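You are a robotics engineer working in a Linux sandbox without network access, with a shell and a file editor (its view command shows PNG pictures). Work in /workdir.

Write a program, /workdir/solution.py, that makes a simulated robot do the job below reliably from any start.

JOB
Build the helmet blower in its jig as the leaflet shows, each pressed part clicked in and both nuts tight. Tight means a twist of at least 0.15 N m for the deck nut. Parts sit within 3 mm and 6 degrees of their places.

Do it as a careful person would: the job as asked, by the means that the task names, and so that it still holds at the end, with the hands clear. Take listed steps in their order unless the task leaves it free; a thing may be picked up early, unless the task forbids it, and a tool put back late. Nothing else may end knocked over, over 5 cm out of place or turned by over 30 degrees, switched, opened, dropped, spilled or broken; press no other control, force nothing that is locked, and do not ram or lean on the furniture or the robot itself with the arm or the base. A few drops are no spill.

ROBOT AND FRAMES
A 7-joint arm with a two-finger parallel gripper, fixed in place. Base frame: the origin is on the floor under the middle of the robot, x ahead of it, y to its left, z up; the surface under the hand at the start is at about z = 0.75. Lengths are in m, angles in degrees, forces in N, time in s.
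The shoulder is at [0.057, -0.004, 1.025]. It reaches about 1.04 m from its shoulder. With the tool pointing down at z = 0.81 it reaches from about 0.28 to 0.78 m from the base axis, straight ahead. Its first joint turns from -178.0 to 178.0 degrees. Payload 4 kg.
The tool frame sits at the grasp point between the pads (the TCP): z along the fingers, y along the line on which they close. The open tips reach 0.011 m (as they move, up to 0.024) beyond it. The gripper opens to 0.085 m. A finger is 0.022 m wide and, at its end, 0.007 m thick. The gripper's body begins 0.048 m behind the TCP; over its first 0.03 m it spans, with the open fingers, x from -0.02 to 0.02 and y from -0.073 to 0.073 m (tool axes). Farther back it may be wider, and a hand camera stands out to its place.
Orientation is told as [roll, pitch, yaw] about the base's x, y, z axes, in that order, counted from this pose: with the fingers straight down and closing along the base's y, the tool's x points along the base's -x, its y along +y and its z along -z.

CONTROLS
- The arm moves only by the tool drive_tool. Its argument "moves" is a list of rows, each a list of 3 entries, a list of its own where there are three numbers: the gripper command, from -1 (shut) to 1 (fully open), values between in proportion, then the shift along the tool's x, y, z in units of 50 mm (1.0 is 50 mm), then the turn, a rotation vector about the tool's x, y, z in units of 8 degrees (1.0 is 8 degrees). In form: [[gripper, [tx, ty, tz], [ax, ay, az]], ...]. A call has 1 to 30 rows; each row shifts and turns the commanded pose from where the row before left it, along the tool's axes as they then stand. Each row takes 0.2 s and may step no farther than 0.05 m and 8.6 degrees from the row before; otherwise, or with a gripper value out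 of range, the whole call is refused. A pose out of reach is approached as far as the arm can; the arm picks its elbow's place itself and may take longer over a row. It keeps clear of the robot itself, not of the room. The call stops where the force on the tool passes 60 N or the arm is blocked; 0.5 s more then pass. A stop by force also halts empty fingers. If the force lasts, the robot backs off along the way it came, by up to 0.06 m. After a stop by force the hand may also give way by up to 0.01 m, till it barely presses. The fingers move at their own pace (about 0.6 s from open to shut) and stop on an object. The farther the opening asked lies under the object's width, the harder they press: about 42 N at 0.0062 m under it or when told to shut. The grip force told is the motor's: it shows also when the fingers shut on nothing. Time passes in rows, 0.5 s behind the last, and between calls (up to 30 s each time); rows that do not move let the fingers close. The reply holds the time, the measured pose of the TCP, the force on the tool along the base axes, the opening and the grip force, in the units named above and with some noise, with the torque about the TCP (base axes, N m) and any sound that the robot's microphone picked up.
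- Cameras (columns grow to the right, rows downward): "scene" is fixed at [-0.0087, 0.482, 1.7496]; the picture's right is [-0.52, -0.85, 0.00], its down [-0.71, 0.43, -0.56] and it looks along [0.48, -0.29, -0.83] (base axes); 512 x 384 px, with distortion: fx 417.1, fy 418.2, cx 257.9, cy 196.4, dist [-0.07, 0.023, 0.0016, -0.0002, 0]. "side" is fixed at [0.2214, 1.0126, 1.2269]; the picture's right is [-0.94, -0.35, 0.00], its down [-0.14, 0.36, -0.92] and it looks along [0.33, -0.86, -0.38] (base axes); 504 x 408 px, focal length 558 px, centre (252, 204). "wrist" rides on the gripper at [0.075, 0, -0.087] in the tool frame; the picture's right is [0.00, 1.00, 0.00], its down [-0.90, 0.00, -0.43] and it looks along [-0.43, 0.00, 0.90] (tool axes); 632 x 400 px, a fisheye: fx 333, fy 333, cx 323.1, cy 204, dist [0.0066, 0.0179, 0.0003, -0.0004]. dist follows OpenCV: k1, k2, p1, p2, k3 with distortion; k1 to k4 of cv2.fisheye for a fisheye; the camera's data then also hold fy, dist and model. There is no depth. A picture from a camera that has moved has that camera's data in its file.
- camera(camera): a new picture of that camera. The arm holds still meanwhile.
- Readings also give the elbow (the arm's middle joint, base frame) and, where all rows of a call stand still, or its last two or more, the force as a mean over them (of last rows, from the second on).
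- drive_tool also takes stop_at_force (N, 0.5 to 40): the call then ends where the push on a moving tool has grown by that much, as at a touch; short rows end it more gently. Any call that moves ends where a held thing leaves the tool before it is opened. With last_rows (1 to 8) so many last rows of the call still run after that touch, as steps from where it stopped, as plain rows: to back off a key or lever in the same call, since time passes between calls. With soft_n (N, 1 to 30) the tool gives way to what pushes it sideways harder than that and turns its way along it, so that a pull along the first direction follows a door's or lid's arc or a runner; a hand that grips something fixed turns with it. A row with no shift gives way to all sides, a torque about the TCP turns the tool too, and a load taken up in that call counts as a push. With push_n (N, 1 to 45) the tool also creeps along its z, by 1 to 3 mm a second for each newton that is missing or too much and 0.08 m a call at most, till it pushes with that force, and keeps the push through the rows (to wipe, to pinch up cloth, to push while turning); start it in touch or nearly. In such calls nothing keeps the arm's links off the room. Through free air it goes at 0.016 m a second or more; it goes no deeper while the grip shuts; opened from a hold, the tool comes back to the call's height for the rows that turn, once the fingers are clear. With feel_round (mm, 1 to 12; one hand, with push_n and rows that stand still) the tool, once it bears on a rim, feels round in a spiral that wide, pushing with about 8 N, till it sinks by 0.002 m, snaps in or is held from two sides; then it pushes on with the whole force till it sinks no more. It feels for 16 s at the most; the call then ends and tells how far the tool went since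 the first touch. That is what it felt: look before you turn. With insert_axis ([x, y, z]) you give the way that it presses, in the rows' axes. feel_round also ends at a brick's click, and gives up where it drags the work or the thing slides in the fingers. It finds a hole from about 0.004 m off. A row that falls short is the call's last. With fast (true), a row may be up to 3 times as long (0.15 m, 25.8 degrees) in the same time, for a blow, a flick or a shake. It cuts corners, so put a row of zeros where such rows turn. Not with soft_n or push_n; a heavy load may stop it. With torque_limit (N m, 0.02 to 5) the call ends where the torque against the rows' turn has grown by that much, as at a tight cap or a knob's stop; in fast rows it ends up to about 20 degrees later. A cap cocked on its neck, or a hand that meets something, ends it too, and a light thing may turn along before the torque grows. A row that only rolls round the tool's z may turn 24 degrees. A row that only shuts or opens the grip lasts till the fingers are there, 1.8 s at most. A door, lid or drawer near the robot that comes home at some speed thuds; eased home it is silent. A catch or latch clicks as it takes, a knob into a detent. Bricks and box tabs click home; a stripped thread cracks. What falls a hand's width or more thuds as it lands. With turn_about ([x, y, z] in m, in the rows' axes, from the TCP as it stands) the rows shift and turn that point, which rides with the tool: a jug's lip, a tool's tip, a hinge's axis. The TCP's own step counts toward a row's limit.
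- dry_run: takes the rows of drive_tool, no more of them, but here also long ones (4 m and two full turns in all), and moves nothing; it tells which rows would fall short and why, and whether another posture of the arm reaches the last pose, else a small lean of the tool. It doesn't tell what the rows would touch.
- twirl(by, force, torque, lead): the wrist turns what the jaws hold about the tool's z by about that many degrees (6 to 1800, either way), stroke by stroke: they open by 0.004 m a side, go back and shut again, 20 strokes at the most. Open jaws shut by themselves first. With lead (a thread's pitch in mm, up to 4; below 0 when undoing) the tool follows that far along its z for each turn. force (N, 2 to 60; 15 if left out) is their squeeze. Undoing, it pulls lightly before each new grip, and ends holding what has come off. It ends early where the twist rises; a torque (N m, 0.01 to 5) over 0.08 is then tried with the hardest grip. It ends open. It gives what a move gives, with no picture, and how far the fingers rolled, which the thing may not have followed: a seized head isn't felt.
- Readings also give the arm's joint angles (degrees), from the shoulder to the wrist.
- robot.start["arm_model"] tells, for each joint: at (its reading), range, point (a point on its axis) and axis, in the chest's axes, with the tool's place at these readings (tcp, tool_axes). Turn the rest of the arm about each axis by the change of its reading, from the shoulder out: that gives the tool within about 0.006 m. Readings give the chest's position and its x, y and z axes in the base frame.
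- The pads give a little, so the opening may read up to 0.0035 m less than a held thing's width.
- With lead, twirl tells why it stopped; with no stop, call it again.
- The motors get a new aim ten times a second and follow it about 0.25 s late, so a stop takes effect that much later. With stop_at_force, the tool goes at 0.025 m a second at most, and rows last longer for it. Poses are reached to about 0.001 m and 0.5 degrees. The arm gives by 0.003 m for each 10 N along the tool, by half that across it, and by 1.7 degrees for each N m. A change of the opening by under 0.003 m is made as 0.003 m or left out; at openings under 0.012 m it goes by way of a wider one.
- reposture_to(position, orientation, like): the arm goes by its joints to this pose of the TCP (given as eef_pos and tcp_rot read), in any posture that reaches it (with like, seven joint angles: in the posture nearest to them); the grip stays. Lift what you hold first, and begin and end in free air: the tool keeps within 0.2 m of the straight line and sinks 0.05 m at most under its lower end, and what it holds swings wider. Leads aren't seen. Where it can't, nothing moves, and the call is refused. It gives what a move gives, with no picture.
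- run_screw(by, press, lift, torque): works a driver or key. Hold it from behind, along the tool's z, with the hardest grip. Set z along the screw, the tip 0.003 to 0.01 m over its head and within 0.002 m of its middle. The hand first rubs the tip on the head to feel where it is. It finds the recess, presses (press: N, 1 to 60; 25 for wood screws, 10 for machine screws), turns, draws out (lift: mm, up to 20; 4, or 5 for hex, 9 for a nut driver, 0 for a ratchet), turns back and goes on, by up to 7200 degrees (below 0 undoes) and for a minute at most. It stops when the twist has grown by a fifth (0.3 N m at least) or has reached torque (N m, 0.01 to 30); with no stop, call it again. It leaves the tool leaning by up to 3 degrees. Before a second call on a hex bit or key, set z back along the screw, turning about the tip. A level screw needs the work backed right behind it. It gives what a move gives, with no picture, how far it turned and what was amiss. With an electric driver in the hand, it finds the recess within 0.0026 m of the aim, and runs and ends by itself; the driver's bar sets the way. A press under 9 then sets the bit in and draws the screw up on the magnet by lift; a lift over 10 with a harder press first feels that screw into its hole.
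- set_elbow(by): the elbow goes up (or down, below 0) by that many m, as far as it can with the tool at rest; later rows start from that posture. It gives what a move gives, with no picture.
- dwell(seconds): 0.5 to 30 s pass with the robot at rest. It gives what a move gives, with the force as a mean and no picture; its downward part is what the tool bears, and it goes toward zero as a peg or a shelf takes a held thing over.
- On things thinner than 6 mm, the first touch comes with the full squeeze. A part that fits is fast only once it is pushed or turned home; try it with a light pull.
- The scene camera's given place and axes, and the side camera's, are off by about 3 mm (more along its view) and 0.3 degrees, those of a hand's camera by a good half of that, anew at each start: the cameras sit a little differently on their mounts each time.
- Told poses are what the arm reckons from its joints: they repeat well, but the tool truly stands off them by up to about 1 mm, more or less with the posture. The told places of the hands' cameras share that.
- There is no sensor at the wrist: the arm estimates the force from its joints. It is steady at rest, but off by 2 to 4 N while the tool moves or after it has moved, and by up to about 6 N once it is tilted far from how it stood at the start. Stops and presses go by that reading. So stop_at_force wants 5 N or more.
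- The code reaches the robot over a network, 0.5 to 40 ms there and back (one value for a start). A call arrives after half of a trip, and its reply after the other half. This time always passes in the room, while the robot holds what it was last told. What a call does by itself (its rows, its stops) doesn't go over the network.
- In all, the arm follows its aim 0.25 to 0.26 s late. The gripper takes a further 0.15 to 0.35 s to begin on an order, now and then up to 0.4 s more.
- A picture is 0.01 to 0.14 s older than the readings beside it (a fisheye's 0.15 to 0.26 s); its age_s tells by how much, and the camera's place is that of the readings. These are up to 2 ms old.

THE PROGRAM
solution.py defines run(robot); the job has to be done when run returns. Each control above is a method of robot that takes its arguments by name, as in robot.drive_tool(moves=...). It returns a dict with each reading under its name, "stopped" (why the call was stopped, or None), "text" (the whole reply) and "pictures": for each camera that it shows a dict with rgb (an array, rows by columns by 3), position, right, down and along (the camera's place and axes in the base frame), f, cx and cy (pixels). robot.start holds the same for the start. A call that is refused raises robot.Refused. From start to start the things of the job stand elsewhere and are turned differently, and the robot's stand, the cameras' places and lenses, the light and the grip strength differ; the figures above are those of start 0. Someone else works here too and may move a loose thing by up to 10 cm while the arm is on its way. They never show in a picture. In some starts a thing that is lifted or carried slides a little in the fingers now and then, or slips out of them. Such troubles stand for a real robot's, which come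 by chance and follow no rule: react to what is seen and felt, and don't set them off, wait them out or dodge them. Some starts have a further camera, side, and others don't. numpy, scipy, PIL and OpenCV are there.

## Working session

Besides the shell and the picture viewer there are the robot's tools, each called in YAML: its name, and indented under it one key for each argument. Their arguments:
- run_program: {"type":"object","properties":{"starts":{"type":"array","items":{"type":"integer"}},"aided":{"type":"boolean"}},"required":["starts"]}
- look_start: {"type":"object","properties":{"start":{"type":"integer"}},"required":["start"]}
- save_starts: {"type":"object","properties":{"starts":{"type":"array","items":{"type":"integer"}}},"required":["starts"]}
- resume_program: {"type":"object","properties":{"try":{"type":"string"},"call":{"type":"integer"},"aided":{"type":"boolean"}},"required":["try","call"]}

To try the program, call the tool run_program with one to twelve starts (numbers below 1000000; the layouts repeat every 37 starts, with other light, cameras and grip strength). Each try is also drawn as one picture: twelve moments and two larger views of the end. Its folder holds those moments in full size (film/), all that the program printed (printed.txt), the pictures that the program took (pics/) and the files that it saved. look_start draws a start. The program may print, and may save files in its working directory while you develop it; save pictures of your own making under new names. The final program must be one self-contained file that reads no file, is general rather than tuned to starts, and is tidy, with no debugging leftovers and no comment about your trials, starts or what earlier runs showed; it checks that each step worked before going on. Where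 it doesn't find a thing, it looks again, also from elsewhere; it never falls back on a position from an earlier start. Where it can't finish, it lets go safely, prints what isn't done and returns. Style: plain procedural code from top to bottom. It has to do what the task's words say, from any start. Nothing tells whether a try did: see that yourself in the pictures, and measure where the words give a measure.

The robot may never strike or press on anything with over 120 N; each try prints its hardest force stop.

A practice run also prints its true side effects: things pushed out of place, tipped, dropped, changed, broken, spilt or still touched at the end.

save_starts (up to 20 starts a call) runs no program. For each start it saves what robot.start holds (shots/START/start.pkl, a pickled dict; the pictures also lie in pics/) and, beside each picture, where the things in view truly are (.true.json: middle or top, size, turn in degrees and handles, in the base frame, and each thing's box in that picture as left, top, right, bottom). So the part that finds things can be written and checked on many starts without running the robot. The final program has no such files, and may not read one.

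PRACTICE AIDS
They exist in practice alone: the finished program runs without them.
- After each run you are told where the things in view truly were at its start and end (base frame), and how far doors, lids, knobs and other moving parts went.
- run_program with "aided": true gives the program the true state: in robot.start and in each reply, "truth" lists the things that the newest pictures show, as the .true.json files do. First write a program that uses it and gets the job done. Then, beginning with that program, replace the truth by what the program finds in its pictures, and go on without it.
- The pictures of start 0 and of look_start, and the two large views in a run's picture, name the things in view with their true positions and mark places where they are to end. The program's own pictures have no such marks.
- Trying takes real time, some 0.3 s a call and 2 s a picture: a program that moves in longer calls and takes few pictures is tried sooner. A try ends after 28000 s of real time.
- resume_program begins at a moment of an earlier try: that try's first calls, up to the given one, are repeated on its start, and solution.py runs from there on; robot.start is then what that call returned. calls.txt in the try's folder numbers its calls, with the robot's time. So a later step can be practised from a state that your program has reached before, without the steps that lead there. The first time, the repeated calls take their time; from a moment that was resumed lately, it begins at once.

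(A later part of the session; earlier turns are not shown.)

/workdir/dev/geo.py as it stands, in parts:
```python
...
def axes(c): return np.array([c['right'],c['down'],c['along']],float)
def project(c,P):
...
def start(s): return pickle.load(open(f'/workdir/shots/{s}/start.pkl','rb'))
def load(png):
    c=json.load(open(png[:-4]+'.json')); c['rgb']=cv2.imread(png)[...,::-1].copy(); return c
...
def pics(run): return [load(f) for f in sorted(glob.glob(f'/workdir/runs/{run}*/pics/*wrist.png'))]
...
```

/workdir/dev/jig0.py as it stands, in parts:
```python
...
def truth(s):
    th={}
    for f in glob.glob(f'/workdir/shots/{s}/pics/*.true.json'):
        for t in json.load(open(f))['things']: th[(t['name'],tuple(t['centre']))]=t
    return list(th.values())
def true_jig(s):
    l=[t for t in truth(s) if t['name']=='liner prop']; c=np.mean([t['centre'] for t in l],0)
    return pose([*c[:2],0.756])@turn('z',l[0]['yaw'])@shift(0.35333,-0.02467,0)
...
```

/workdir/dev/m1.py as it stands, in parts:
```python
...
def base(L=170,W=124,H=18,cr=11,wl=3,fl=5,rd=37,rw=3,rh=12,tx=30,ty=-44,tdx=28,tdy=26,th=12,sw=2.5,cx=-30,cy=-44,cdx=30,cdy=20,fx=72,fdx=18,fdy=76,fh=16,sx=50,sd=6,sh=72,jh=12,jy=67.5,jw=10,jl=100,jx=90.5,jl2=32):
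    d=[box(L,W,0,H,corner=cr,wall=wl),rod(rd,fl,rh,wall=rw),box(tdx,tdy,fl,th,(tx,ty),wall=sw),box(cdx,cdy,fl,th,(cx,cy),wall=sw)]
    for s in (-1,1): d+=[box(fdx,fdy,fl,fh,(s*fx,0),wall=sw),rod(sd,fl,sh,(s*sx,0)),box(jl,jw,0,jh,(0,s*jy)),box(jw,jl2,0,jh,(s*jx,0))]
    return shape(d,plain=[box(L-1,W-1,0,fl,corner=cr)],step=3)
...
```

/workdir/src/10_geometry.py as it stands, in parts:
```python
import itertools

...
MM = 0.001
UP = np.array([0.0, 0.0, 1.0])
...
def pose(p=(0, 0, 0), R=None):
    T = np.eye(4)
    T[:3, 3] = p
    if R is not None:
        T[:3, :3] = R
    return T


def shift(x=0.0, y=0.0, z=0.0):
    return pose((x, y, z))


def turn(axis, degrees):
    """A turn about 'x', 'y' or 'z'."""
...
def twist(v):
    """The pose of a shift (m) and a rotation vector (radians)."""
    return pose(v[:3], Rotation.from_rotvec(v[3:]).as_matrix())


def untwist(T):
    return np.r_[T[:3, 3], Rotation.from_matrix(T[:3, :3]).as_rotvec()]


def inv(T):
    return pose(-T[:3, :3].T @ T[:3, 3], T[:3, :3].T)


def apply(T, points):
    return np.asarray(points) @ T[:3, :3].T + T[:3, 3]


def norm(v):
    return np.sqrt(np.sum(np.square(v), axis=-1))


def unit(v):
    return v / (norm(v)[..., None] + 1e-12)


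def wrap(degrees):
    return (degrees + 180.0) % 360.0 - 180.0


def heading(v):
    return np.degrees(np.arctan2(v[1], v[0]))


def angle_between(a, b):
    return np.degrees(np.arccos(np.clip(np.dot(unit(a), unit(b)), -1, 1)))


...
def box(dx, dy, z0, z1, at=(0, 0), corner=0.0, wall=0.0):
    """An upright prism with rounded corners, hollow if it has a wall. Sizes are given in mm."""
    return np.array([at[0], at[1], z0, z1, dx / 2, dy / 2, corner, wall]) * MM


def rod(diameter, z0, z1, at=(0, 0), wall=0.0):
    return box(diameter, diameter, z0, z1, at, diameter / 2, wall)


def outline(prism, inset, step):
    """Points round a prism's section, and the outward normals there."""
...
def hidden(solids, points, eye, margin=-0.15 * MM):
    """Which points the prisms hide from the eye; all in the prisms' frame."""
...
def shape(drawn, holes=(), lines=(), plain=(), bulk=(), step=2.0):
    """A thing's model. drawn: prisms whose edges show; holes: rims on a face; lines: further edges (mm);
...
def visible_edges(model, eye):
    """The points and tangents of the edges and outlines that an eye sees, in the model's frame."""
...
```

View /workdir/tmp/a.png

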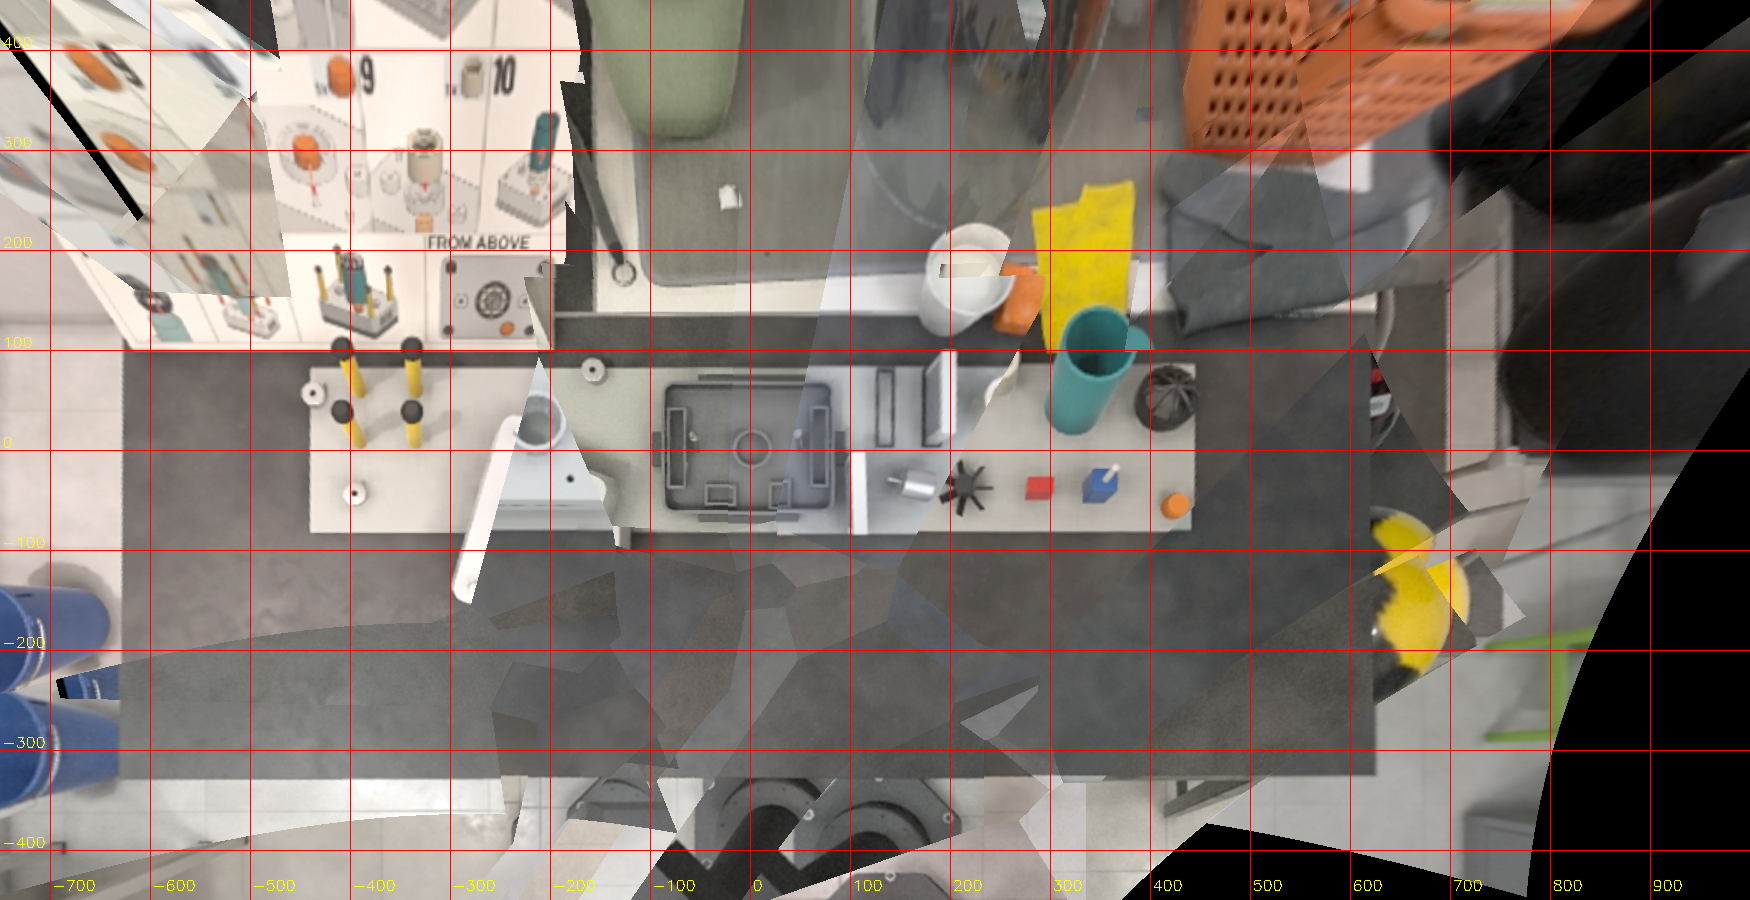

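```bash
cd /workdir
cd dev; cat > hand0.py <<'E'
exec(open('/workdir/src/10_geometry.py').read())
import geo
DOWN=np.diag([-1.,1,-1])
def link(a,b,halfx,r):
    a=np.array(a,float);b=np.array(b,float);d=b-a
    return shift(0,a[0]*MM,a[1]*MM)@turn('x',-np.degrees(np.arctan2(d[0],d[1]))),box(2*halfx,2*r,-r*.6,norm(d)+r*.6)
def hand(w):
    w=w/MM; out=[]; dy=w/2-5.7; dz=np.sqrt(57.5**2-dy**2); B=np.array([13.2+dy,-77.5+dz]); tip=B[1]+44.5
    th=np.arctan2(37,44)-np.arctan2(dy,dz); E=np.array([30.6+31.5*np.cos(th)+3.8*np.sin(th),-83.5+31.5*np.sin(th)-3.8*np.cos(th)])
    for s in (1,-1):
        m=np.array([s,1]); C=B+[18,-6.5]
        out+=[(np.eye(4),box(22,7,tip-37.5,tip,(0,s*(w/2+3.5)))),link(m*[w/2+7,tip-14],m*(B+[3,0]),7,4.5),link(m*B,m*C,13.5,6),link(m*[13.2,-77.5],m*B,19.5,6),link(m*C,m*E,13.5,5)]
    out+=[(np.eye(4),box(60,84,-138,-66,corner=25)),(np.eye(4),rod(92,-330,-138)),(shift(.075,0,-.087)@turn('y',-25.5),box(26,92,-26,2))]
    return out
ims=[]
def draw(c,T,w,z,ctr,size=(480,480)):
    m=geo.project(c,apply(T,ctr)); A=np.array([[z,0,size[0]/2-z*m[0]],[0,z,size[1]/2-z*m[1]]])
    im=cv2.warpAffine(c['rgb'][...,::-1],A,size,flags=cv2.INTER_CUBIC); im=(255*(im/255.)**0.55).astype(np.uint8); H=hand(w)
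    for F,p in H:
        eye=apply(inv(T@F),c['position']); P,_=visible_edges(shape([p],step=2),eye); P=apply(F,P); ok=np.ones(len(P),bool)
        for F2,p2 in H: ok&=~hidden([p2],apply(inv(F2),P),apply(inv(T@F2),c['position']))
        for q in (geo.project(c,apply(T,P[ok]))-m)*z+np.array(size)/2: cv2.circle(im,(int(q[0]*16),int(q[1]*16)),9,(0,255,0),-1,cv2.LINE_AA,4)
    return im
r=[]
for s in range(40):
    d=geo.start(s)
    for n in('side','scene'):
        c=d['pictures'][n]; uv=geo.project(c,np.array(d['eef_pos'])+[0,0,.08])
        if 50<uv[0]<450 and 45<uv[1]<330: r.append((c['f']/norm(c['position']-d['eef_pos']),s,n))
r.sort(reverse=True); print(r[:6])
for k,s,n in r[:4]:
    d=geo.start(s); ims.append(draw(d['pictures'][n],pose(d['eef_pos'],DOWN),0.0853,2000/k,[0.02,0,-0.07]))
row=[]
P=geo.pics('005')
for i,w in((12,.064),(15,0.0)):
    c=P[i]; T=pose(c['position'],geo.axes(c).T)@inv(pose([.075,0,-.087],np.array([[0,1,0],[-.9026,0,-.4305],[-.4305,0,.9026]]).T))
    c2=dict(c); C=pose(c['position'],geo.axes(c).T)@np.load('../tmp/fix16.npy'); c2.update(position=C[:3,3],right=C[:3,0],down=C[:3,1],along=C[:3,2])
    row.append(draw(c2,T,w,2.2,[0,0,0],(960,480)))
cv2.imwrite('../tmp/a.png',np.vstack([np.hstack(ims),np.hstack(row)]))
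E
python3 hand0.py
```

```text
[(np.float64(677.1266992450046), 10, 'side'), (np.float64(667.5473604345418), 8, 'side'), (np.float64(654.084785375258), 9, 'side'), (np.float64(608.4405042605634), 12, 'side'), (np.float64(604.6947896876067), 2, 'side'), (np.float64(600.9692171999583), 20, 'scene')]
```

View /workdir/tmp/a.png

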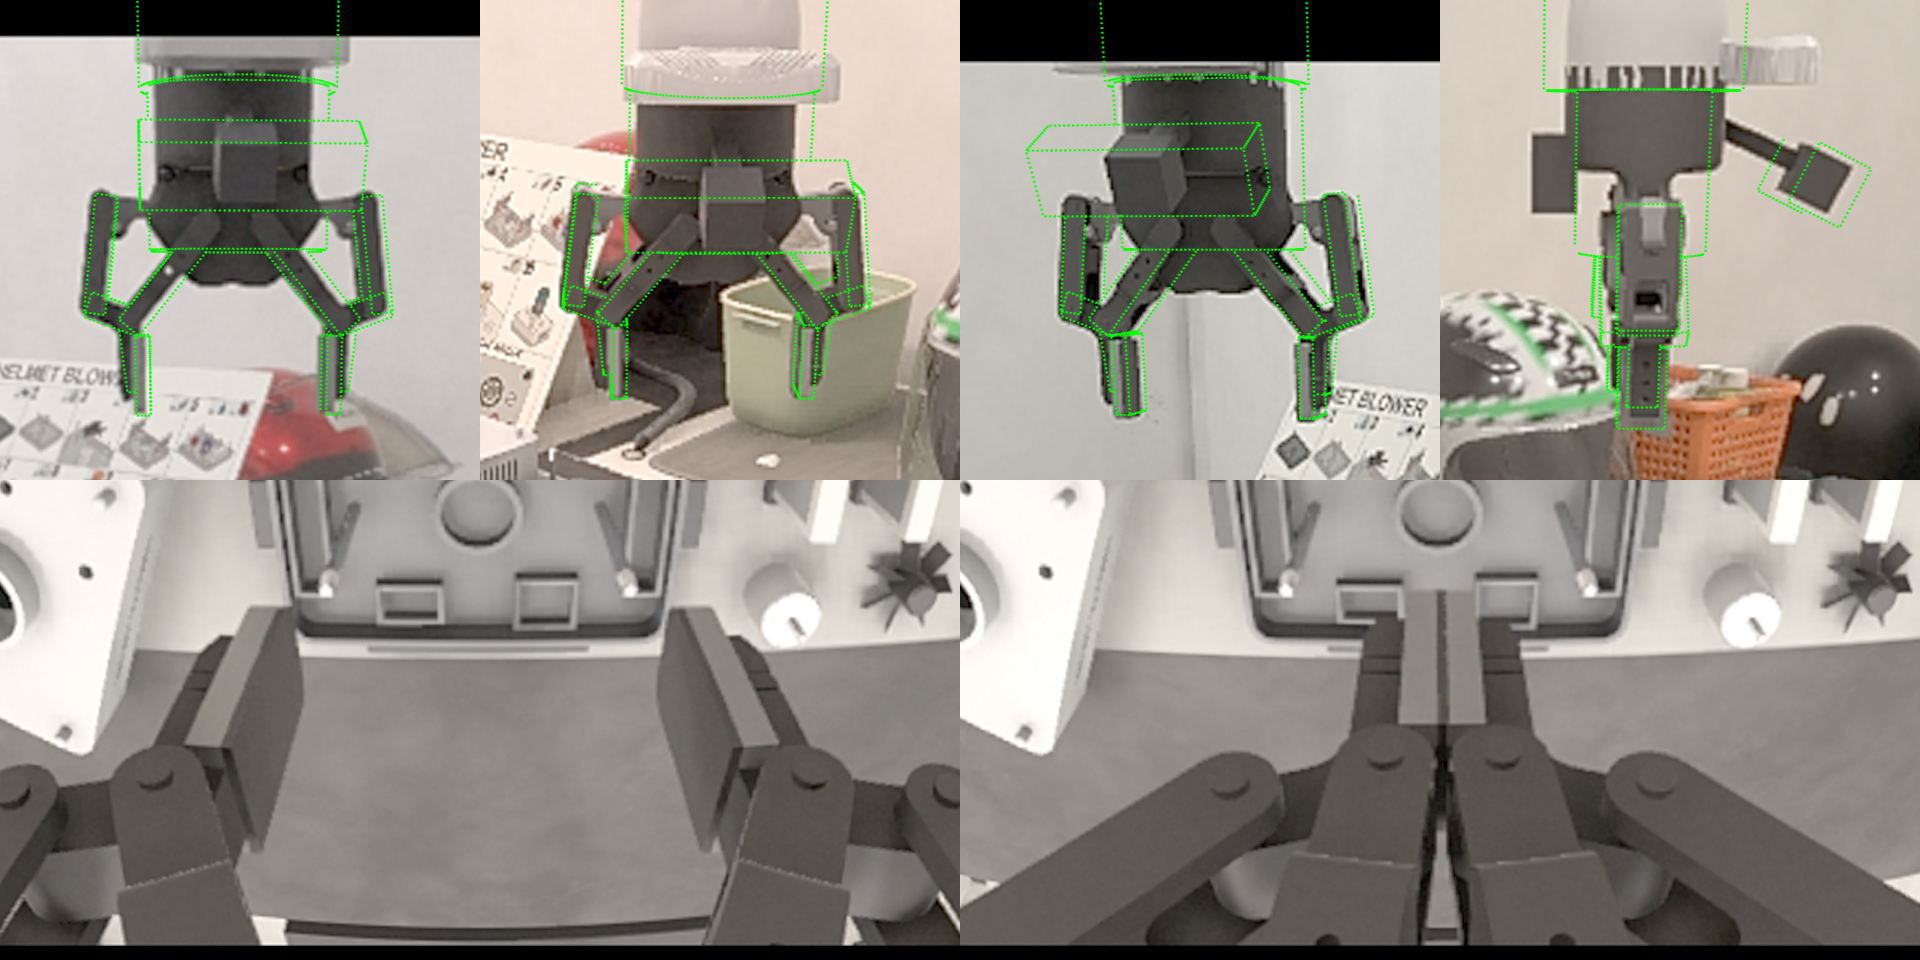

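```bash
cd /workdir; cat > src/20_models.py <<'E'


# ---------------------------------------------------------------- the parts (mm, z up from the foot)

def fan_blades():
    lines = []
    for k in range(8):
        T = turn("z", 45 * k)
        c = [apply(T, p) for p in ((9, -4, 1), (26.5, -4, 1), (26.5, 4, 11), (9, 4, 11))]
        lines += [(c[0], c[1]), (c[1], c[2]), (c[2], c[3])]
    return lines


def filter_panel():
    lines = []
    for x in (-6, 6):
        c = [(x, -31, 4), (x, 31, 4), (x, 31, 44), (x, -31, 44)]
        lines += list(zip(c, c[1:] + c[:1]))
    return lines


CORNERS = [(70, 47), (-70, 47), (70, -47), (-70, -47)]
STUDS = [(52, 0), (-52, 0)]
SLOTS = [(71, 0), (-71, 0)]
TIMER_AT, CUTOUT_AT = (30, -44), (-30, -44)
FLOOR, RIM, DECK_TOP = 4.0, 18.0, 62.0

SHAPES = {
    "base": shape([box(170, 124.2, 0, RIM, corner=12.5, wall=3.3), rod(37, FLOOR, 11.8, wall=3.3),
                   box(27.8, 25.8, FLOOR, 11.8, TIMER_AT, wall=2.55), box(29.7, 19.8, FLOOR, 11.8, CUTOUT_AT, wall=2.55)]
                  + [box(17.9, 75.8, FLOOR, 16, at, wall=2.55) for at in SLOTS]
                  + [rod(5.5, FLOOR, 71, at) for at in STUDS]
                  + [box(101.5, 9.6, 0, 11.6, (0, y)) for y in (-65.7, 65.7)]
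                  + [box(9.6, 31.8, 0, 11.6, (x, 0)) for x in (-90.7, 90.7)],
                  plain=[box(169, 123, 0, FLOOR, corner=12.5)], step=3.5),
    "stand": shape([box(17.6, 75.8, 0, 9.5, wall=2.5)]),
    "motor": shape([rod(29.2, 0, 28), rod(5, 28, 41.5)], step=1.5),
    "fan": shape([rod(18, 12, 21)], lines=fan_blades(), plain=[rod(18, 0, 12)], bulk=[rod(54, 0, 12)], step=1.5),
    "filter": shape([box(12, 70, 0, 48)], lines=filter_panel()),
    "timer": shape([box(21.4, 19.6, 0, 39.8), rod(5.8, 39.8, 68.8)], step=1.5),
    "cutout": shape([box(23.4, 13.6, 0, 27.7)], step=1.5),
    "deck": shape([box(170.3, 124.2, 0, 44, corner=12.6), rod(50, 44, 59, wall=4.1)]
                  + [rod(6.6, 44, 53, at) for at in CORNERS],
                  holes=[rod(6.2, 0, 44, at) for at in STUDS] + [rod(6.6, 0, 44, TIMER_AT), rod(31, 0, 44)], step=3.0),
    "nut": shape([rod(22, 0, 12)], holes=[rod(5.2, 0, 12), rod(5.2, 0, 0)], step=1.2),
    "wheel": shape([rod(22.8, 0, 11.5)], holes=[rod(20, 0, 14)], plain=[rod(19.5, 11, 13.8)], step=1.2),
    "heater": shape([rod(41.5, 0, 30, wall=6.2)], step=1.5),
    "duct": shape([rod(57, 0, 90, wall=3.25)]),
    "guard": shape([rod(56.6, 8, 18.5, wall=7.1), rod(50, 0, 8, wall=3.8)], bulk=[rod(40, 18, 31), rod(20, 31, 36)],
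                   step=1.5),
    "prop": shape([rod(13.1, 0, 72), rod(17.6, 76, 80.5)], plain=[rod(13, 72, 84)], step=1.5),
}

# The bench round the jig, in the jig's frame: x along the mat, y away from the robot, z up from the mat.
MAT = box(882, 165, -6, 0)
BENCH = [(np.eye(4), shape([MAT], plain=[box(1250, 460, -40, -6, (0, -95)), box(1250, 500, -40, -12, (0, 385))], step=5)),
         (shift(-0.408, 0.102, -0.006) @ turn("x", -30), shape([box(430, 10, 0, 310, (0, 5))], step=20)),
         (np.eye(4), shape([rod(76, -10, 52, (205, 158)), box(50, 60, -10, 22, (265, 150)),
                            box(100, 180, -10, 4, (330, 185)), box(230, 180, -10, 12, (530, 200)),
                            rod(290, -10, 290, (215, 385)), box(150, 200, -10, 140, (-75, 390)),
                            box(260, 260, -10, 200, (540, 410))], step=20))]


# ---------------------------------------------------------------- the hand (tool frame)

WIDEST = 0.085
CAMERA_AT = np.array([0.075, 0.0, -0.087])


def fingertip(opening):
    """How far the tips stand out beyond the TCP at this opening."""
    return np.sqrt(0.0575 ** 2 - (opening / 2 - 0.0057) ** 2) - 0.033


def link(a, b, width, thickness):
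    d = b - a
    return (shift(0, *a * MM) @ turn("x", -np.degrees(np.arctan2(*d))),
            [box(width, thickness, -0.3 * thickness, norm(d) + 0.3 * thickness)])


def fingers(opening):
    """The two finger linkages as (pose, prisms)."""
    half, tip = opening / MM / 2, fingertip(opening) / MM
    root, pivot = np.array([13.2, -77.5]), np.array([half + 7.5, tip - 44.5])
    swing = np.arctan2(37, 44) - np.arctan2(*(pivot - root))
    outer = pivot + [18, -6.5]
    crank = np.array([30.6, -83.5]) + 31.7 * np.array([np.cos(swing - 0.12), np.sin(swing - 0.12)])
    out = [(np.eye(4), [box(22, 7, tip - 37.5, tip, (0, s * (half + 3.5))) for s in (1, -1)]
            + [box(15, 7, tip - 42, tip - 10, (0, s * (half + 10))) for s in (1, -1)])]
    for m in (np.array([1, 1]), np.array([-1, 1])):
        out += [link(m * pivot, m * outer, 27, 12), link(m * root, m * pivot, 39, 12), link(m * outer, m * crank, 27, 11)]
    return out


HAND_BODY = [(np.eye(4), [box(28, 40, -100, -49), box(32, 80, -100, -62), rod(76, -140, -100),
                          box(24, 30, -122, -83, (-41, 0)), box(50, 96, -166, -141, (55, 0)), rod(92, -320, -140)]),
             (pose(CAMERA_AT) @ turn("y", -25.5), [box(28, 28, -27, 1)])]


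def surface(bodies, step):
    """Points on the sides and lower ends of the hand's prisms."""
    out = []
    for T, prisms in bodies:
        for p in prisms:
            xy = np.vstack([outline(p, 0.0, step)[0], p[:2] + (p[4:6] - 0.3 * p[6]) * [(1, 1), (1, -1), (-1, 1), (-1, -1)]])
            out += [apply(T, np.c_[xy, np.full(len(xy), z)]) for z in np.linspace(p[2], p[3], 2 + int((p[3] - p[2]) / step))]
            for inset in np.arange(step, min(p[4:6]), step):
                xy = outline(p, inset, step)[0]
                out.append(apply(T, np.c_[xy, np.full(len(xy), p[3])]))
    return np.vstack(out)


@functools.lru_cache(maxsize=None)
def hand_points(opening_mm):
    linkage = fingers(opening_mm * MM)
    return np.vstack([surface(linkage[:1], 3 * MM), surface(linkage[1:], 6 * MM), surface(HAND_BODY, 10 * MM)])
E
sed -i 's/^import itertools$/import functools\nimport itertools\nimport types/' src/10_geometry.py
cat > src/30_arm.py <<'E'


# ---------------------------------------------------------------- the arm

# What the program knows: the last reading, the commanded pose and opening, the jig, the parts, what is held.
S = types.SimpleNamespace()
DOWN = pose(R=np.diag([-1.0, 1.0, -1.0]))


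class Trouble(Exception):
    """A step went wrong in a way that asks for a new look and another try."""


def take_reading(reply):
    S.reply = reply
    S.tool = pose(reply["eef_pos"], Rotation.from_euler("xyz", reply["tcp_rot"], degrees=True).as_matrix()) @ DOWN
    S.width = reply["gripper_width"]
    return reply


def begin(robot):
    S.robot = robot
    take_reading(robot.start)
    S.aim, S.opening = S.tool, WIDEST
    arm = robot.start["arm_model"]
    point = np.array(arm["point"])
    S.shoulder = np.r_[point[0, :2], point[1, 2]] + robot.start["chest position"]
    S.upper_arm, S.forearm = norm(point[3] - point[1]), norm(point[5] - point[3])
    S.hand_length = norm(arm["tcp"] - point[5])
    S.mount = np.eye(4)
    S.jig, S.parts, S.held, S.hold = None, [], None, None


def azimuth(p):
    return heading(p[:2] - S.shoulder[:2])


def lean_and_wrist(T):
    """A tool pose as its lean from straight down (a rotation vector) and the wrist's turn in degrees,
    which is 0 with the camera on the side away from the robot."""
    axis = np.cross(-UP, T[:3, 2])
    lean = unit(axis) * np.arctan2(norm(axis), -T[2, 2])
    level = Rotation.from_rotvec(-lean).apply(T[:3, 0])
    return lean, wrap(heading(level) - azimuth(T[:3, 3]))


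def tool_at(p, wrist=0.0, lean=(0.0, 0.0, 0.0)):
    p = np.asarray(p, float)
    return twist(np.r_[p, lean]) @ turn("z", azimuth(p) + wrist + 180) @ DOWN


def strain(T):
    """0 for an easy pose of the arm, growing toward its limits, infinite beyond them."""
    to_wrist = T[:3, 3] - S.hand_length * T[:3, 2] - S.shoulder
    d, flat = norm(to_wrist), norm(to_wrist[:2])
    longest = S.upper_arm + S.forearm - 0.012
    if not 0.29 < d < longest or flat < 0.22:
        return np.inf
    droop = np.arccos((S.forearm ** 2 + d * d - S.upper_arm ** 2) / (2 * S.forearm * d))
    slope = np.arctan2(to_wrist[2], flat) - droop
    bend = angle_between(np.r_[to_wrist[:2] / flat * np.cos(slope), np.sin(slope)], T[:3, 2])
    lean, wrist = lean_and_wrist(T)
    widest = 165 - 0.8 * np.degrees(norm(lean))
    if bend > 110 or abs(wrist) > widest:
        return np.inf
    return (wrist / widest) ** 4 + max(0.0, d - longest + 0.02) / 0.02 + max(0.0, bend - 95) / 15


def between(a, b, step, spin):
    """Poses from a to b: a straight line, with the wrist turning the way that its joint allows."""
    (lean_a, wrist_a), (lean_b, wrist_b) = lean_and_wrist(a), lean_and_wrist(b)
    if abs(wrist_a - wrist_b) > 340:
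        wrist_b = wrist_a + wrap(wrist_b - wrist_a)
    yaw_a = azimuth(a[:3, 3]) + wrist_a
    yaw = wrap(azimuth(b[:3, 3]) - azimuth(a[:3, 3])) + wrist_b - wrist_a
    whole = np.degrees(norm(lean_b - lean_a)) + abs(yaw)
    n = max(1, int(np.ceil(max(norm(b[:3, 3] - a[:3, 3]) / step, whole / spin))))
    return [twist(np.r_[a[:3, 3] + f * (b[:3, 3] - a[:3, 3]), lean_a + f * (lean_b - lean_a)])
            @ turn("z", yaw_a + f * yaw + 180) @ DOWN for f in np.arange(1, n + 1) / n]


def row(step=np.eye(4)):
    v = untwist(step)
    return [float(np.clip(2 * S.opening / WIDEST - 1, -1, 1)), (v[:3] / 0.05).tolist(), (np.degrees(v[3:]) / 8).tolist()]


def fell_short(reply):
    return bool(reply["stopped"]) or "out of reach" in reply["text"]


def move(*goals, step=0.045, settle=0, **options):
    """Drives through the goals in turn. Returns whether the tool got there unhindered."""
    path = [S.aim]
    for goal in goals:
        path += between(path[-1], goal, step, 8.0)
    path += [path[-1]] * settle
    for i in range(1, len(path), 30):
        part = path[i - 1:i + 30]
        reply = take_reading(S.robot.drive_tool(moves=[row(inv(a) @ b) for a, b in zip(part, part[1:])], **options))
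        miss = untwist(inv(part[-1]) @ S.tool)
        if fell_short(reply) or norm(miss[:3]) > 0.004 or norm(miss[3:]) > 0.04:
            S.aim = S.tool
            return False
        S.aim = part[-1] @ twist(0.25 * miss)
    return True


def stay(rows=1, **options):
    """A call whose rows stand still."""
    reply = take_reading(S.robot.drive_tool(moves=[row()] * rows, **options))
    if options or reply["stopped"]:
        S.aim = S.tool
    return reply


def set_opening(opening):
    S.opening = opening
    return stay()


def raised(T, height):
    return shift(0, 0, height) @ T
E
cat > src/40_vision.py <<'E'


# ---------------------------------------------------------------- pictures

def project(view, points):
    """Pixels of points given in the camera's frame."""
    x, y, z = points[..., 0], points[..., 1], points[..., 2]
    k = view["dist"]
    if view["model"] == "fisheye":
        r = np.hypot(x, y) + 1e-12
        t = np.arctan2(r, z)
        t2 = t * t
        s = t * (1 + t2 * (k[0] + t2 * (k[1] + t2 * (k[2] + t2 * k[3])))) / r
        a, b = x * s, y * s
    else:
        a, b = np.clip(x / np.maximum(z, 1e-3), -1.2, 1.2), np.clip(y / np.maximum(z, 1e-3), -1.2, 1.2)
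        r2 = a * a + b * b
        s = 1 + r2 * (k[0] + r2 * (k[1] + r2 * k[4]))
        a, b = a * s + 2 * k[2] * a * b + k[3] * (r2 + 2 * a * a), b * s + k[2] * (r2 + 2 * b * b) + 2 * k[3] * a * b
    return np.stack([view["f"] * a + view["cx"], view["fy"] * b + view["cy"]], -1)


def make_view(picture):
    view = {"fy": picture["f"], "dist": np.zeros(5), "model": "radial", **picture}
    axes = Rotation.from_matrix(np.array([picture["right"], picture["down"], picture["along"]], float).T)
    view["told"] = view["T"] = pose(picture["position"], axes.as_matrix())
    view["image"] = cv2.GaussianBlur(16 * np.sqrt(np.asarray(picture["rgb"], np.float32)), (0, 0), 0.6)
    view["hand"] = []
    return view


def look():
    """A picture from the wrist camera, with the camera's place corrected and the fingers' places noted."""
    view = make_view(take_reading(S.robot.camera(camera="wrist"))["pictures"]["wrist"])
    view["T"], view["tool"] = view["told"] @ S.mount, S.tool
    view["hand"] = [(S.tool @ T, prisms) for T, prisms in fingers(S.width)]
    return view


def sample(image, pixels):
    pixels = pixels.astype(np.float32)
    return cv2.remap(image, pixels[..., 0], pixels[..., 1], cv2.INTER_LINEAR, borderMode=cv2.BORDER_REPLICATE)


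def in_sight(view, points, blockers):
    """Which points (base frame) lie in the picture with no finger or other thing in the way."""
    eye = view["T"][:3, 3]
    pixels = project(view, apply(inv(view["T"]), points))
    ok = np.all((pixels > 6) & (pixels < np.array(view["image"].shape[1::-1]) - 7), axis=1)
    nearer = points + 3 * MM * unit(eye - points)
    for T, prisms in view["hand"] + blockers:
        i = np.nonzero(ok)[0]
        back = inv(T)
        ok[i] = ~hidden(prisms, apply(back, nearer[i]), apply(back, eye), 1.0 * MM)
    return ok


def blockers_near(point, skip=()):
    return [(T, model["solids"]) for T, model in things(skip)
            if norm(apply(T, model["middle"]) - point) < model["reach"] + 0.15]


def things(skip=()):
    """Pose and model of all that stands on the bench, as far as it is known."""
    known = [part for part in S.parts if part.T is not None and part is not S.held and part.name not in skip]
    return [(part.T, SHAPES[part.kind]) for part in known]


# ---------------------------------------------------------------- fitting models to edges

def edges_in_view(model, T, view, blockers):
    points, tangents = visible_edges(model, apply(inv(T), view["T"][:3, 3]))
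    ok = in_sight(view, apply(T, points), blockers)
    return points[ok], tangents[ok]


def nearest_edges(view, pixels, normals, span):
    """How far along its normal each pixel lies from an edge in the picture, and how clear that edge is."""
    s = np.arange(-span - 1, span + 1.01, 0.5)
    line = pixels[:, None] + s[None, :, None] * normals[:, None]
    side = np.c_[-normals[:, 1], normals[:, 0]][:, None]
    profile = sum(sample(view["image"], line + o * side) for o in (-1.2, 0, 1.2)) / 3
    slope = norm(profile[:, 2:] - profile[:, :-2])
    mid = slope[:, 1:-1]
    merit = ((mid >= slope[:, :-2]) & (mid > slope[:, 2:])) * mid / (mid + 6) * np.exp(-(s[2:-2] / span) ** 2)
    i, k = np.arange(len(pixels)), merit.argmax(1)
    a, b, c = slope[i, k], slope[i, k + 1], slope[i, k + 2]
    offset = s[k + 2] + np.clip(0.25 * (a - c) / np.minimum(a - 2 * b + c, -1e-6), -0.5, 0.5)
    return offset, (merit[i, k] > 0) * b * b / (b * b + 25)


def edge_equations(view, points, tangents, span):
    """For edge points in the base frame: their misses in pixels, their weights, and the misses' gradients."""
    back = inv(view["T"])
    pixels = project(view, apply(back, points))
    slopes = np.stack([project(view, apply(back, points + 1e-5 * e)) - pixels for e in np.eye(3)], 1) / 1e-5
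    along = unit(np.einsum("ni,nij->nj", tangents, slopes))
    normals = np.c_[-along[:, 1], along[:, 0]]
    return (*nearest_edges(view, pixels, normals, span), np.einsum("nij,nj->ni", slopes, normals))


def robust_step(A, miss, weight, prior, offset, span):
    x = np.zeros(A.shape[1])
    for _ in range(4):
        w = weight / (1 + ((miss - A @ x) / (0.3 * span)) ** 2)
        x = np.linalg.solve((A.T * w) @ A + np.diag(prior ** -2.0), (A.T * w) @ miss - offset * prior ** -2.0)
    return x


def leeway(shifts_mm, turns_degrees):
    return np.r_[np.broadcast_to(shifts_mm, 3) * MM, np.radians(np.broadcast_to(turns_degrees, 3))]


def fit(model, guess, views, prior, blockers=(), spans=(6, 4, 3, 2, 1.5, 1.5), axes=np.eye(3)):
    """Draws a model from a guessed pose onto the edges in the views; prior is its leeway along and about the axes.
    Returns the pose and the share of the model's edges that the pictures bear out."""
    frame = pose(apply(guess, model["middle"]), axes)
    x, T, share = np.zeros(6), guess, 0.0
    for span in spans:
        rows = []
        for view in views:
            points, tangents = edges_in_view(model, T, view, list(blockers))
            if len(points) > 8:
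                points = apply(T, points)
                miss, weight, slope = edge_equations(view, points, tangents @ T[:3, :3].T, span)
                arm = points - apply(T, model["middle"])
                rows.append(np.c_[slope @ axes, np.cross(arm, slope) @ axes, miss, weight])
        if not rows:
            return guess, 0.0
        rows = np.vstack(rows)
        step = robust_step(rows[:, :6], rows[:, 6], rows[:, 7] * min(1.0, 150 / len(rows)), prior, x, span)
        share = np.mean(rows[:, 7] * np.exp(-((rows[:, 6] - rows[:, :6] @ step) / 1.0) ** 2))
        x += step
        T = frame @ twist(x) @ inv(frame) @ guess
    return T, share


def calibrate_camera(views, guess):
    """Finds the jig and the wrist camera's seat on its mount together, from several views of the base."""
    model, prior = SHAPES["base"], np.r_[leeway((20, 20, 1), (0.1, 0.1, 5)), leeway(2, 0.2)]
    x, T = np.zeros(12), guess
    for span in (6, 5, 4, 3, 2, 1.5, 1.5):
        rows = []
        for view in views:
            view["T"] = view["told"] @ twist(x[6:])
            points, tangents = edges_in_view(model, T, view, [])
            points = apply(T, points)
            miss, weight, slope = edge_equations(view, points, tangents @ T[:3, :3].T, span)
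            own, eye = view["T"][:3, :3], view["T"][:3, 3]
            rows.append(np.c_[slope, np.cross(points - T[:3, 3], slope),
                              -slope @ own, -np.cross(points - eye, slope) @ own, miss, weight])
        rows = np.vstack(rows)
        x += robust_step(rows[:, :12], rows[:, 12], rows[:, 13] * 500 / len(rows), prior, x, span)
        T = pose(guess[:3, 3] + x[:3], twist(x[:6])[:3, :3] @ guess[:3, :3])
    S.mount = twist(x[6:])
    for view in views:
        view["T"] = view["told"] @ S.mount
    return T


# ---------------------------------------------------------------- finding the jig

def guess_jig(view):
    """Where a view shows the long pale mat on the dark bench with the dark base at its middle."""
    cell, half = 0.006, 1.3
    grid = np.arange(-half, half, cell)
    x, y = np.meshgrid(grid, grid)
    pixels = project(view, apply(inv(view["T"]), np.dstack([x, y, np.full_like(x, BENCH_HEIGHT)])))
    seen = np.all((pixels > 0) & (pixels < view["image"].shape[1::-1]), axis=2)
    grey = np.log(sample(view["image"], pixels).mean(2) + 10)
    grey = np.where(seen, grey, np.median(grey[seen])).astype(np.float32)
    u, v = np.meshgrid(*[np.arange(-85, 86) * cell] * 2)
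    best = (-np.inf, None)
    for yaw in np.arange(0, 360, 2.5):
        a, b = np.moveaxis(apply(turn("z", -yaw), np.dstack([u, v, 0 * u]))[..., :2], 2, 0)
        dark = (np.abs(a) < 0.075) & (np.abs(b) < 0.052)
        front = (np.abs(a) < 0.44) & (b < -0.09) & (b > -0.13)
        behind = (np.abs(a) < 0.44) & (b > 0.087) & (b < 0.1)
        pale = (np.abs(a) > 0.1) & (np.abs(a) < 0.435) & (np.abs(b) < 0.078)
        template = pale / pale.sum() - sum(k * m / m.sum() for k, m in ((0.45, dark), (0.4, front), (0.15, behind)))
        score = cv2.filter2D(grey, -1, template.astype(np.float32))
        away = (x - S.shoulder[0]) * -np.sin(np.radians(yaw)) + (y - S.shoulder[1]) * np.cos(np.radians(yaw))
        score[~seen | (away < 0.3) | (np.hypot(x - S.shoulder[0], y - S.shoulder[1]) > 0.72)] = -np.inf
        i = np.unravel_index(score.argmax(), score.shape)
        if score[i] > best[0]:
            best = (score[i], shift(x[i], y[i], BENCH_HEIGHT + 0.006) @ turn("z", yaw))
    return best[1]
E
sed -i 's/^UP = np.array.*/&\nBENCH_HEIGHT = 0.75/' src/10_geometry.py
cat > dev/core.py <<'E'
import glob,sys,time
sys.path.insert(0,'/workdir/dev')
for f in sorted(glob.glob('/workdir/src/*.py')): exec(compile(open(f).read(),f,'exec'))
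import geo,json,pickle
def truth(s):
    th={}
    for f in glob.glob(f'/workdir/shots/{s%37}/pics/*.true.json'):
        for t in json.load(open(f))['things']: th[(t['name'],tuple(t['centre']))]=t
    return list(th.values())
def true_jig(s):
    l=[t for t in truth(s) if t['name']=='liner prop']; c=np.mean([t['centre'] for t in l],0)
    return pose([*c[:2],0.756])@turn('z',l[0]['yaw'])@shift(0.35333,-0.02467,0)
def fake(s):
    begin(types.SimpleNamespace(start=geo.start(s)))
E
cd dev; python3 - <<'E'
from core import *
t0=time.time()
for s in range(40):
    fake(s); J=true_jig(s); o=[]
    for n in ('scene','wrist'):
        G=guess_jig(make_view(S.robot.start['pictures'][n])); d=untwist(inv(J)@G); o.append(f'{d[0]*1e3:.0f},{d[1]*1e3:.0f},{np.degrees(d[5]):.0f}')
    print(s,o,end='; ')
print(time.time()-t0,len(hand_points(40)))
E
```

```text
0 ['12,2,-0', '-228,212,2']; 1 ['-18,5,-0', '-557,-152,12']; 2 ['10,-3,-0', '-7,-3,2']; 3 ['16,5,-0', '-518,-63,52']; 4 ['-16,-4,-0', '-526,-10,2']; 5 ['10,-3,-0', '-490,-199,42']; 6 ['-48,136,48', '-480,64,-22']; 7 ['12,9,-0', '-260,-195,72']; 8 ['29,10,-0', '-535,-189,60']; 9 ['5,9,-0', '-393,-186,63']; 10 ['19,6,-0', '-469,-244,52']; 11 ['506,-70,-120', '-196,248,-8']; 12 ['-24,6,-0', '-529,-24,5']; 13 ['5,1,-0', '-542,-21,-8']; 14 ['-16,14,-0', '2,2,-0']; 15 ['13,9,-0', '-458,-182,42']; 16 ['2,2,-0', '-28,218,-0']; 17 ['19,6,-0', '-545,2,-0']; 18 ['-4,8,-0', '-124,218,-0']; 19 ['-16,6,-0', '-491,6,-15']; 20 ['-4,-10,-0', '56,200,-10']; 21 ['10,-3,-0', '-537,-42,7']; 22 ['8,5,-0', '-531,-76,45']; 23 ['7,2,-0', '-503,-363,50']; 24 ['11,6,-0', '-494,36,-10']; 25 ['8,8,-0', '-88,212,2']; 26 ['-25,15,-0', '-517,-62,47']; 27 ['528,44,10', '-12,-4,-0']; 28 ['-18,-4,-0', '72,224,-3']; 29 ['-282,-244,60', '-401,-355,50']; 30 ['17,-2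,-0', '-462,-338,50']; 31 ['-550,5,-0', '-546,-42,60']; 32 ['1,-3,-0', '-563,-8,63']; 33 ['-13,1,-0', '-472,-16,75']; 34 ['9,6,-0', '-17,6,-0']; 35 ['10,8,-0', '-116,230,-3']; 36 ['20,14,-0', '2,-4,-0']; 37 ['0,-4,-0', '24,206,-10']; 38 ['-9,-4,-0', '-514,-59,2']; 39 ['14,2,-0', '-436,-245,50']; 271.56309485435486 3812
```

```bash
cd /workdir; python3 - <<'E'
s=open('src/40_vision.py').read()
i=s.index('def guess_jig')
s=s[:i]+'''def guess_jig(view):
    """Where a view shows the long pale mat on the dark bench with the dark base at its middle: (score, pose)."""
    cell = 0.006
    u, v = np.meshgrid(np.arange(-1.1, 1.1, cell), np.arange(0.2, 0.85, cell))
    grey = cv2.GaussianBlur(np.log(view["image"].mean(2) + 10), (0, 0), 0.7)

    def line(rise, length, du, dv):
        mean = cv2.blur(rise, (int(length[0] / cell) | 1, int(length[1] / cell) | 1))
        return np.roll(mean, (-round(dv / cell), -round(du / cell)), (0, 1))

    best = (-np.inf, None)
    for yaw in np.arange(0, 360, 1.5):
        frame = shift(*S.shoulder[:2], BENCH_HEIGHT + 0.006) @ turn("z", yaw)
        pixels = project(view, apply(inv(view["T"]) @ frame, np.dstack([u, v, 0 * u])))
        seen = np.all((pixels > 0) & (pixels < grey.shape[::-1]), axis=2)
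        flat = np.where(seen, sample(grey, pixels), np.nan)
        rise_v, rise_u = (np.nan_to_num(np.clip((np.roll(flat, -1, a) - np.roll(flat, 1, a)) / 0.15, -1, 1)) for a in (0, 1))
        score = (2 * line(rise_v, (0.86, 0), 0, -0.083) - line(rise_v, (0.86, 0), 0, 0.083)
                 + 0.5 * (line(rise_u, (0, 0.15), -0.441, 0) - line(rise_u, (0, 0.15), 0.441, 0))
                 + 0.5 * (line(rise_u, (0, 0.11), 0.09, 0) - line(rise_u, (0, 0.11), -0.09, 0))
                 - line(np.abs(rise_v), (0.8, 0.08), 0, -0.16))
        score[(np.hypot(u, v) > 0.75) | (v < 0.3)] = -np.inf
        i = np.unravel_index(score.argmax(), score.shape)
        if score[i] > best[0]:
            best = (score[i], frame @ shift(u[i], v[i]))
    return best
'''
open('src/40_vision.py','w').write(s)
E
cd dev; python3 - <<'E'
from core import *
t0=time.time()
for s in range(40):
    fake(s); J=true_jig(s); o=[]
    for n in ('scene',):
        k,G=guess_jig(make_view(S.robot.start['pictures'][n])); d=untwist(inv(J)@G); o.append(f'{k:.1f}:{d[0]*1e3:.0f},{d[1]*1e3:.0f},{np.degrees(d[5]):.0f}')
    print(s,*o,end='; ')
print(time.time()-t0)
E
```

```text
0 4.2:6,2,-0; 1 3.5:-5,0,-0; 2 4.0:4,-1,-0; 3 3.2:2,1,-0; 4 3.9:-4,-10,-0; 5 3.9:7,-5,-0; 6 4.0:0,-2,-0; 7 3.8:1,6,-0; 8 4.1:14,11,-0; 9 4.5:10,12,-0; 10 4.4:8,-1,-0; 11 4.3:-4,-4,-0; 12 3.8:-8,-2,-0; 13 3.6:-2,0,-0; 14 4.4:-4,14,-0; 15 3.7:6,7,-0; 16 4.1:2,8,-0; 17 3.6:14,-1,-0; 18 3.9:-4,8,-0; 19 3.9:-2,4,-0; 20 3.3:-4,-10,-0; 21 3.7:1,-5,-0; 22 3.9:1,6,-0; 23 4.1:2,4,-0; 24 3.3:2,5,-0; 25 4.5:-4,8,-0; 26 4.1:-6,11,-0; 27 3.4:18,14,-0; 28 3.8:-6,-4,-0; 29 3.3:-10,5,-0; 30 3.9:6,-1,-0; 31 4.0:-8,7,-0; 32 4.0:4,-5,-0; 33 4.1:-4,0,-0; 34 4.3:6,5,-0; 35 4.2:4,8,-0; 36 3.9:8,14,-0; 37 3.5:6,-10,-0; 38 3.0:-4,-6,-0; 39 4.0:9,4,-0; 64.73150205612183
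```

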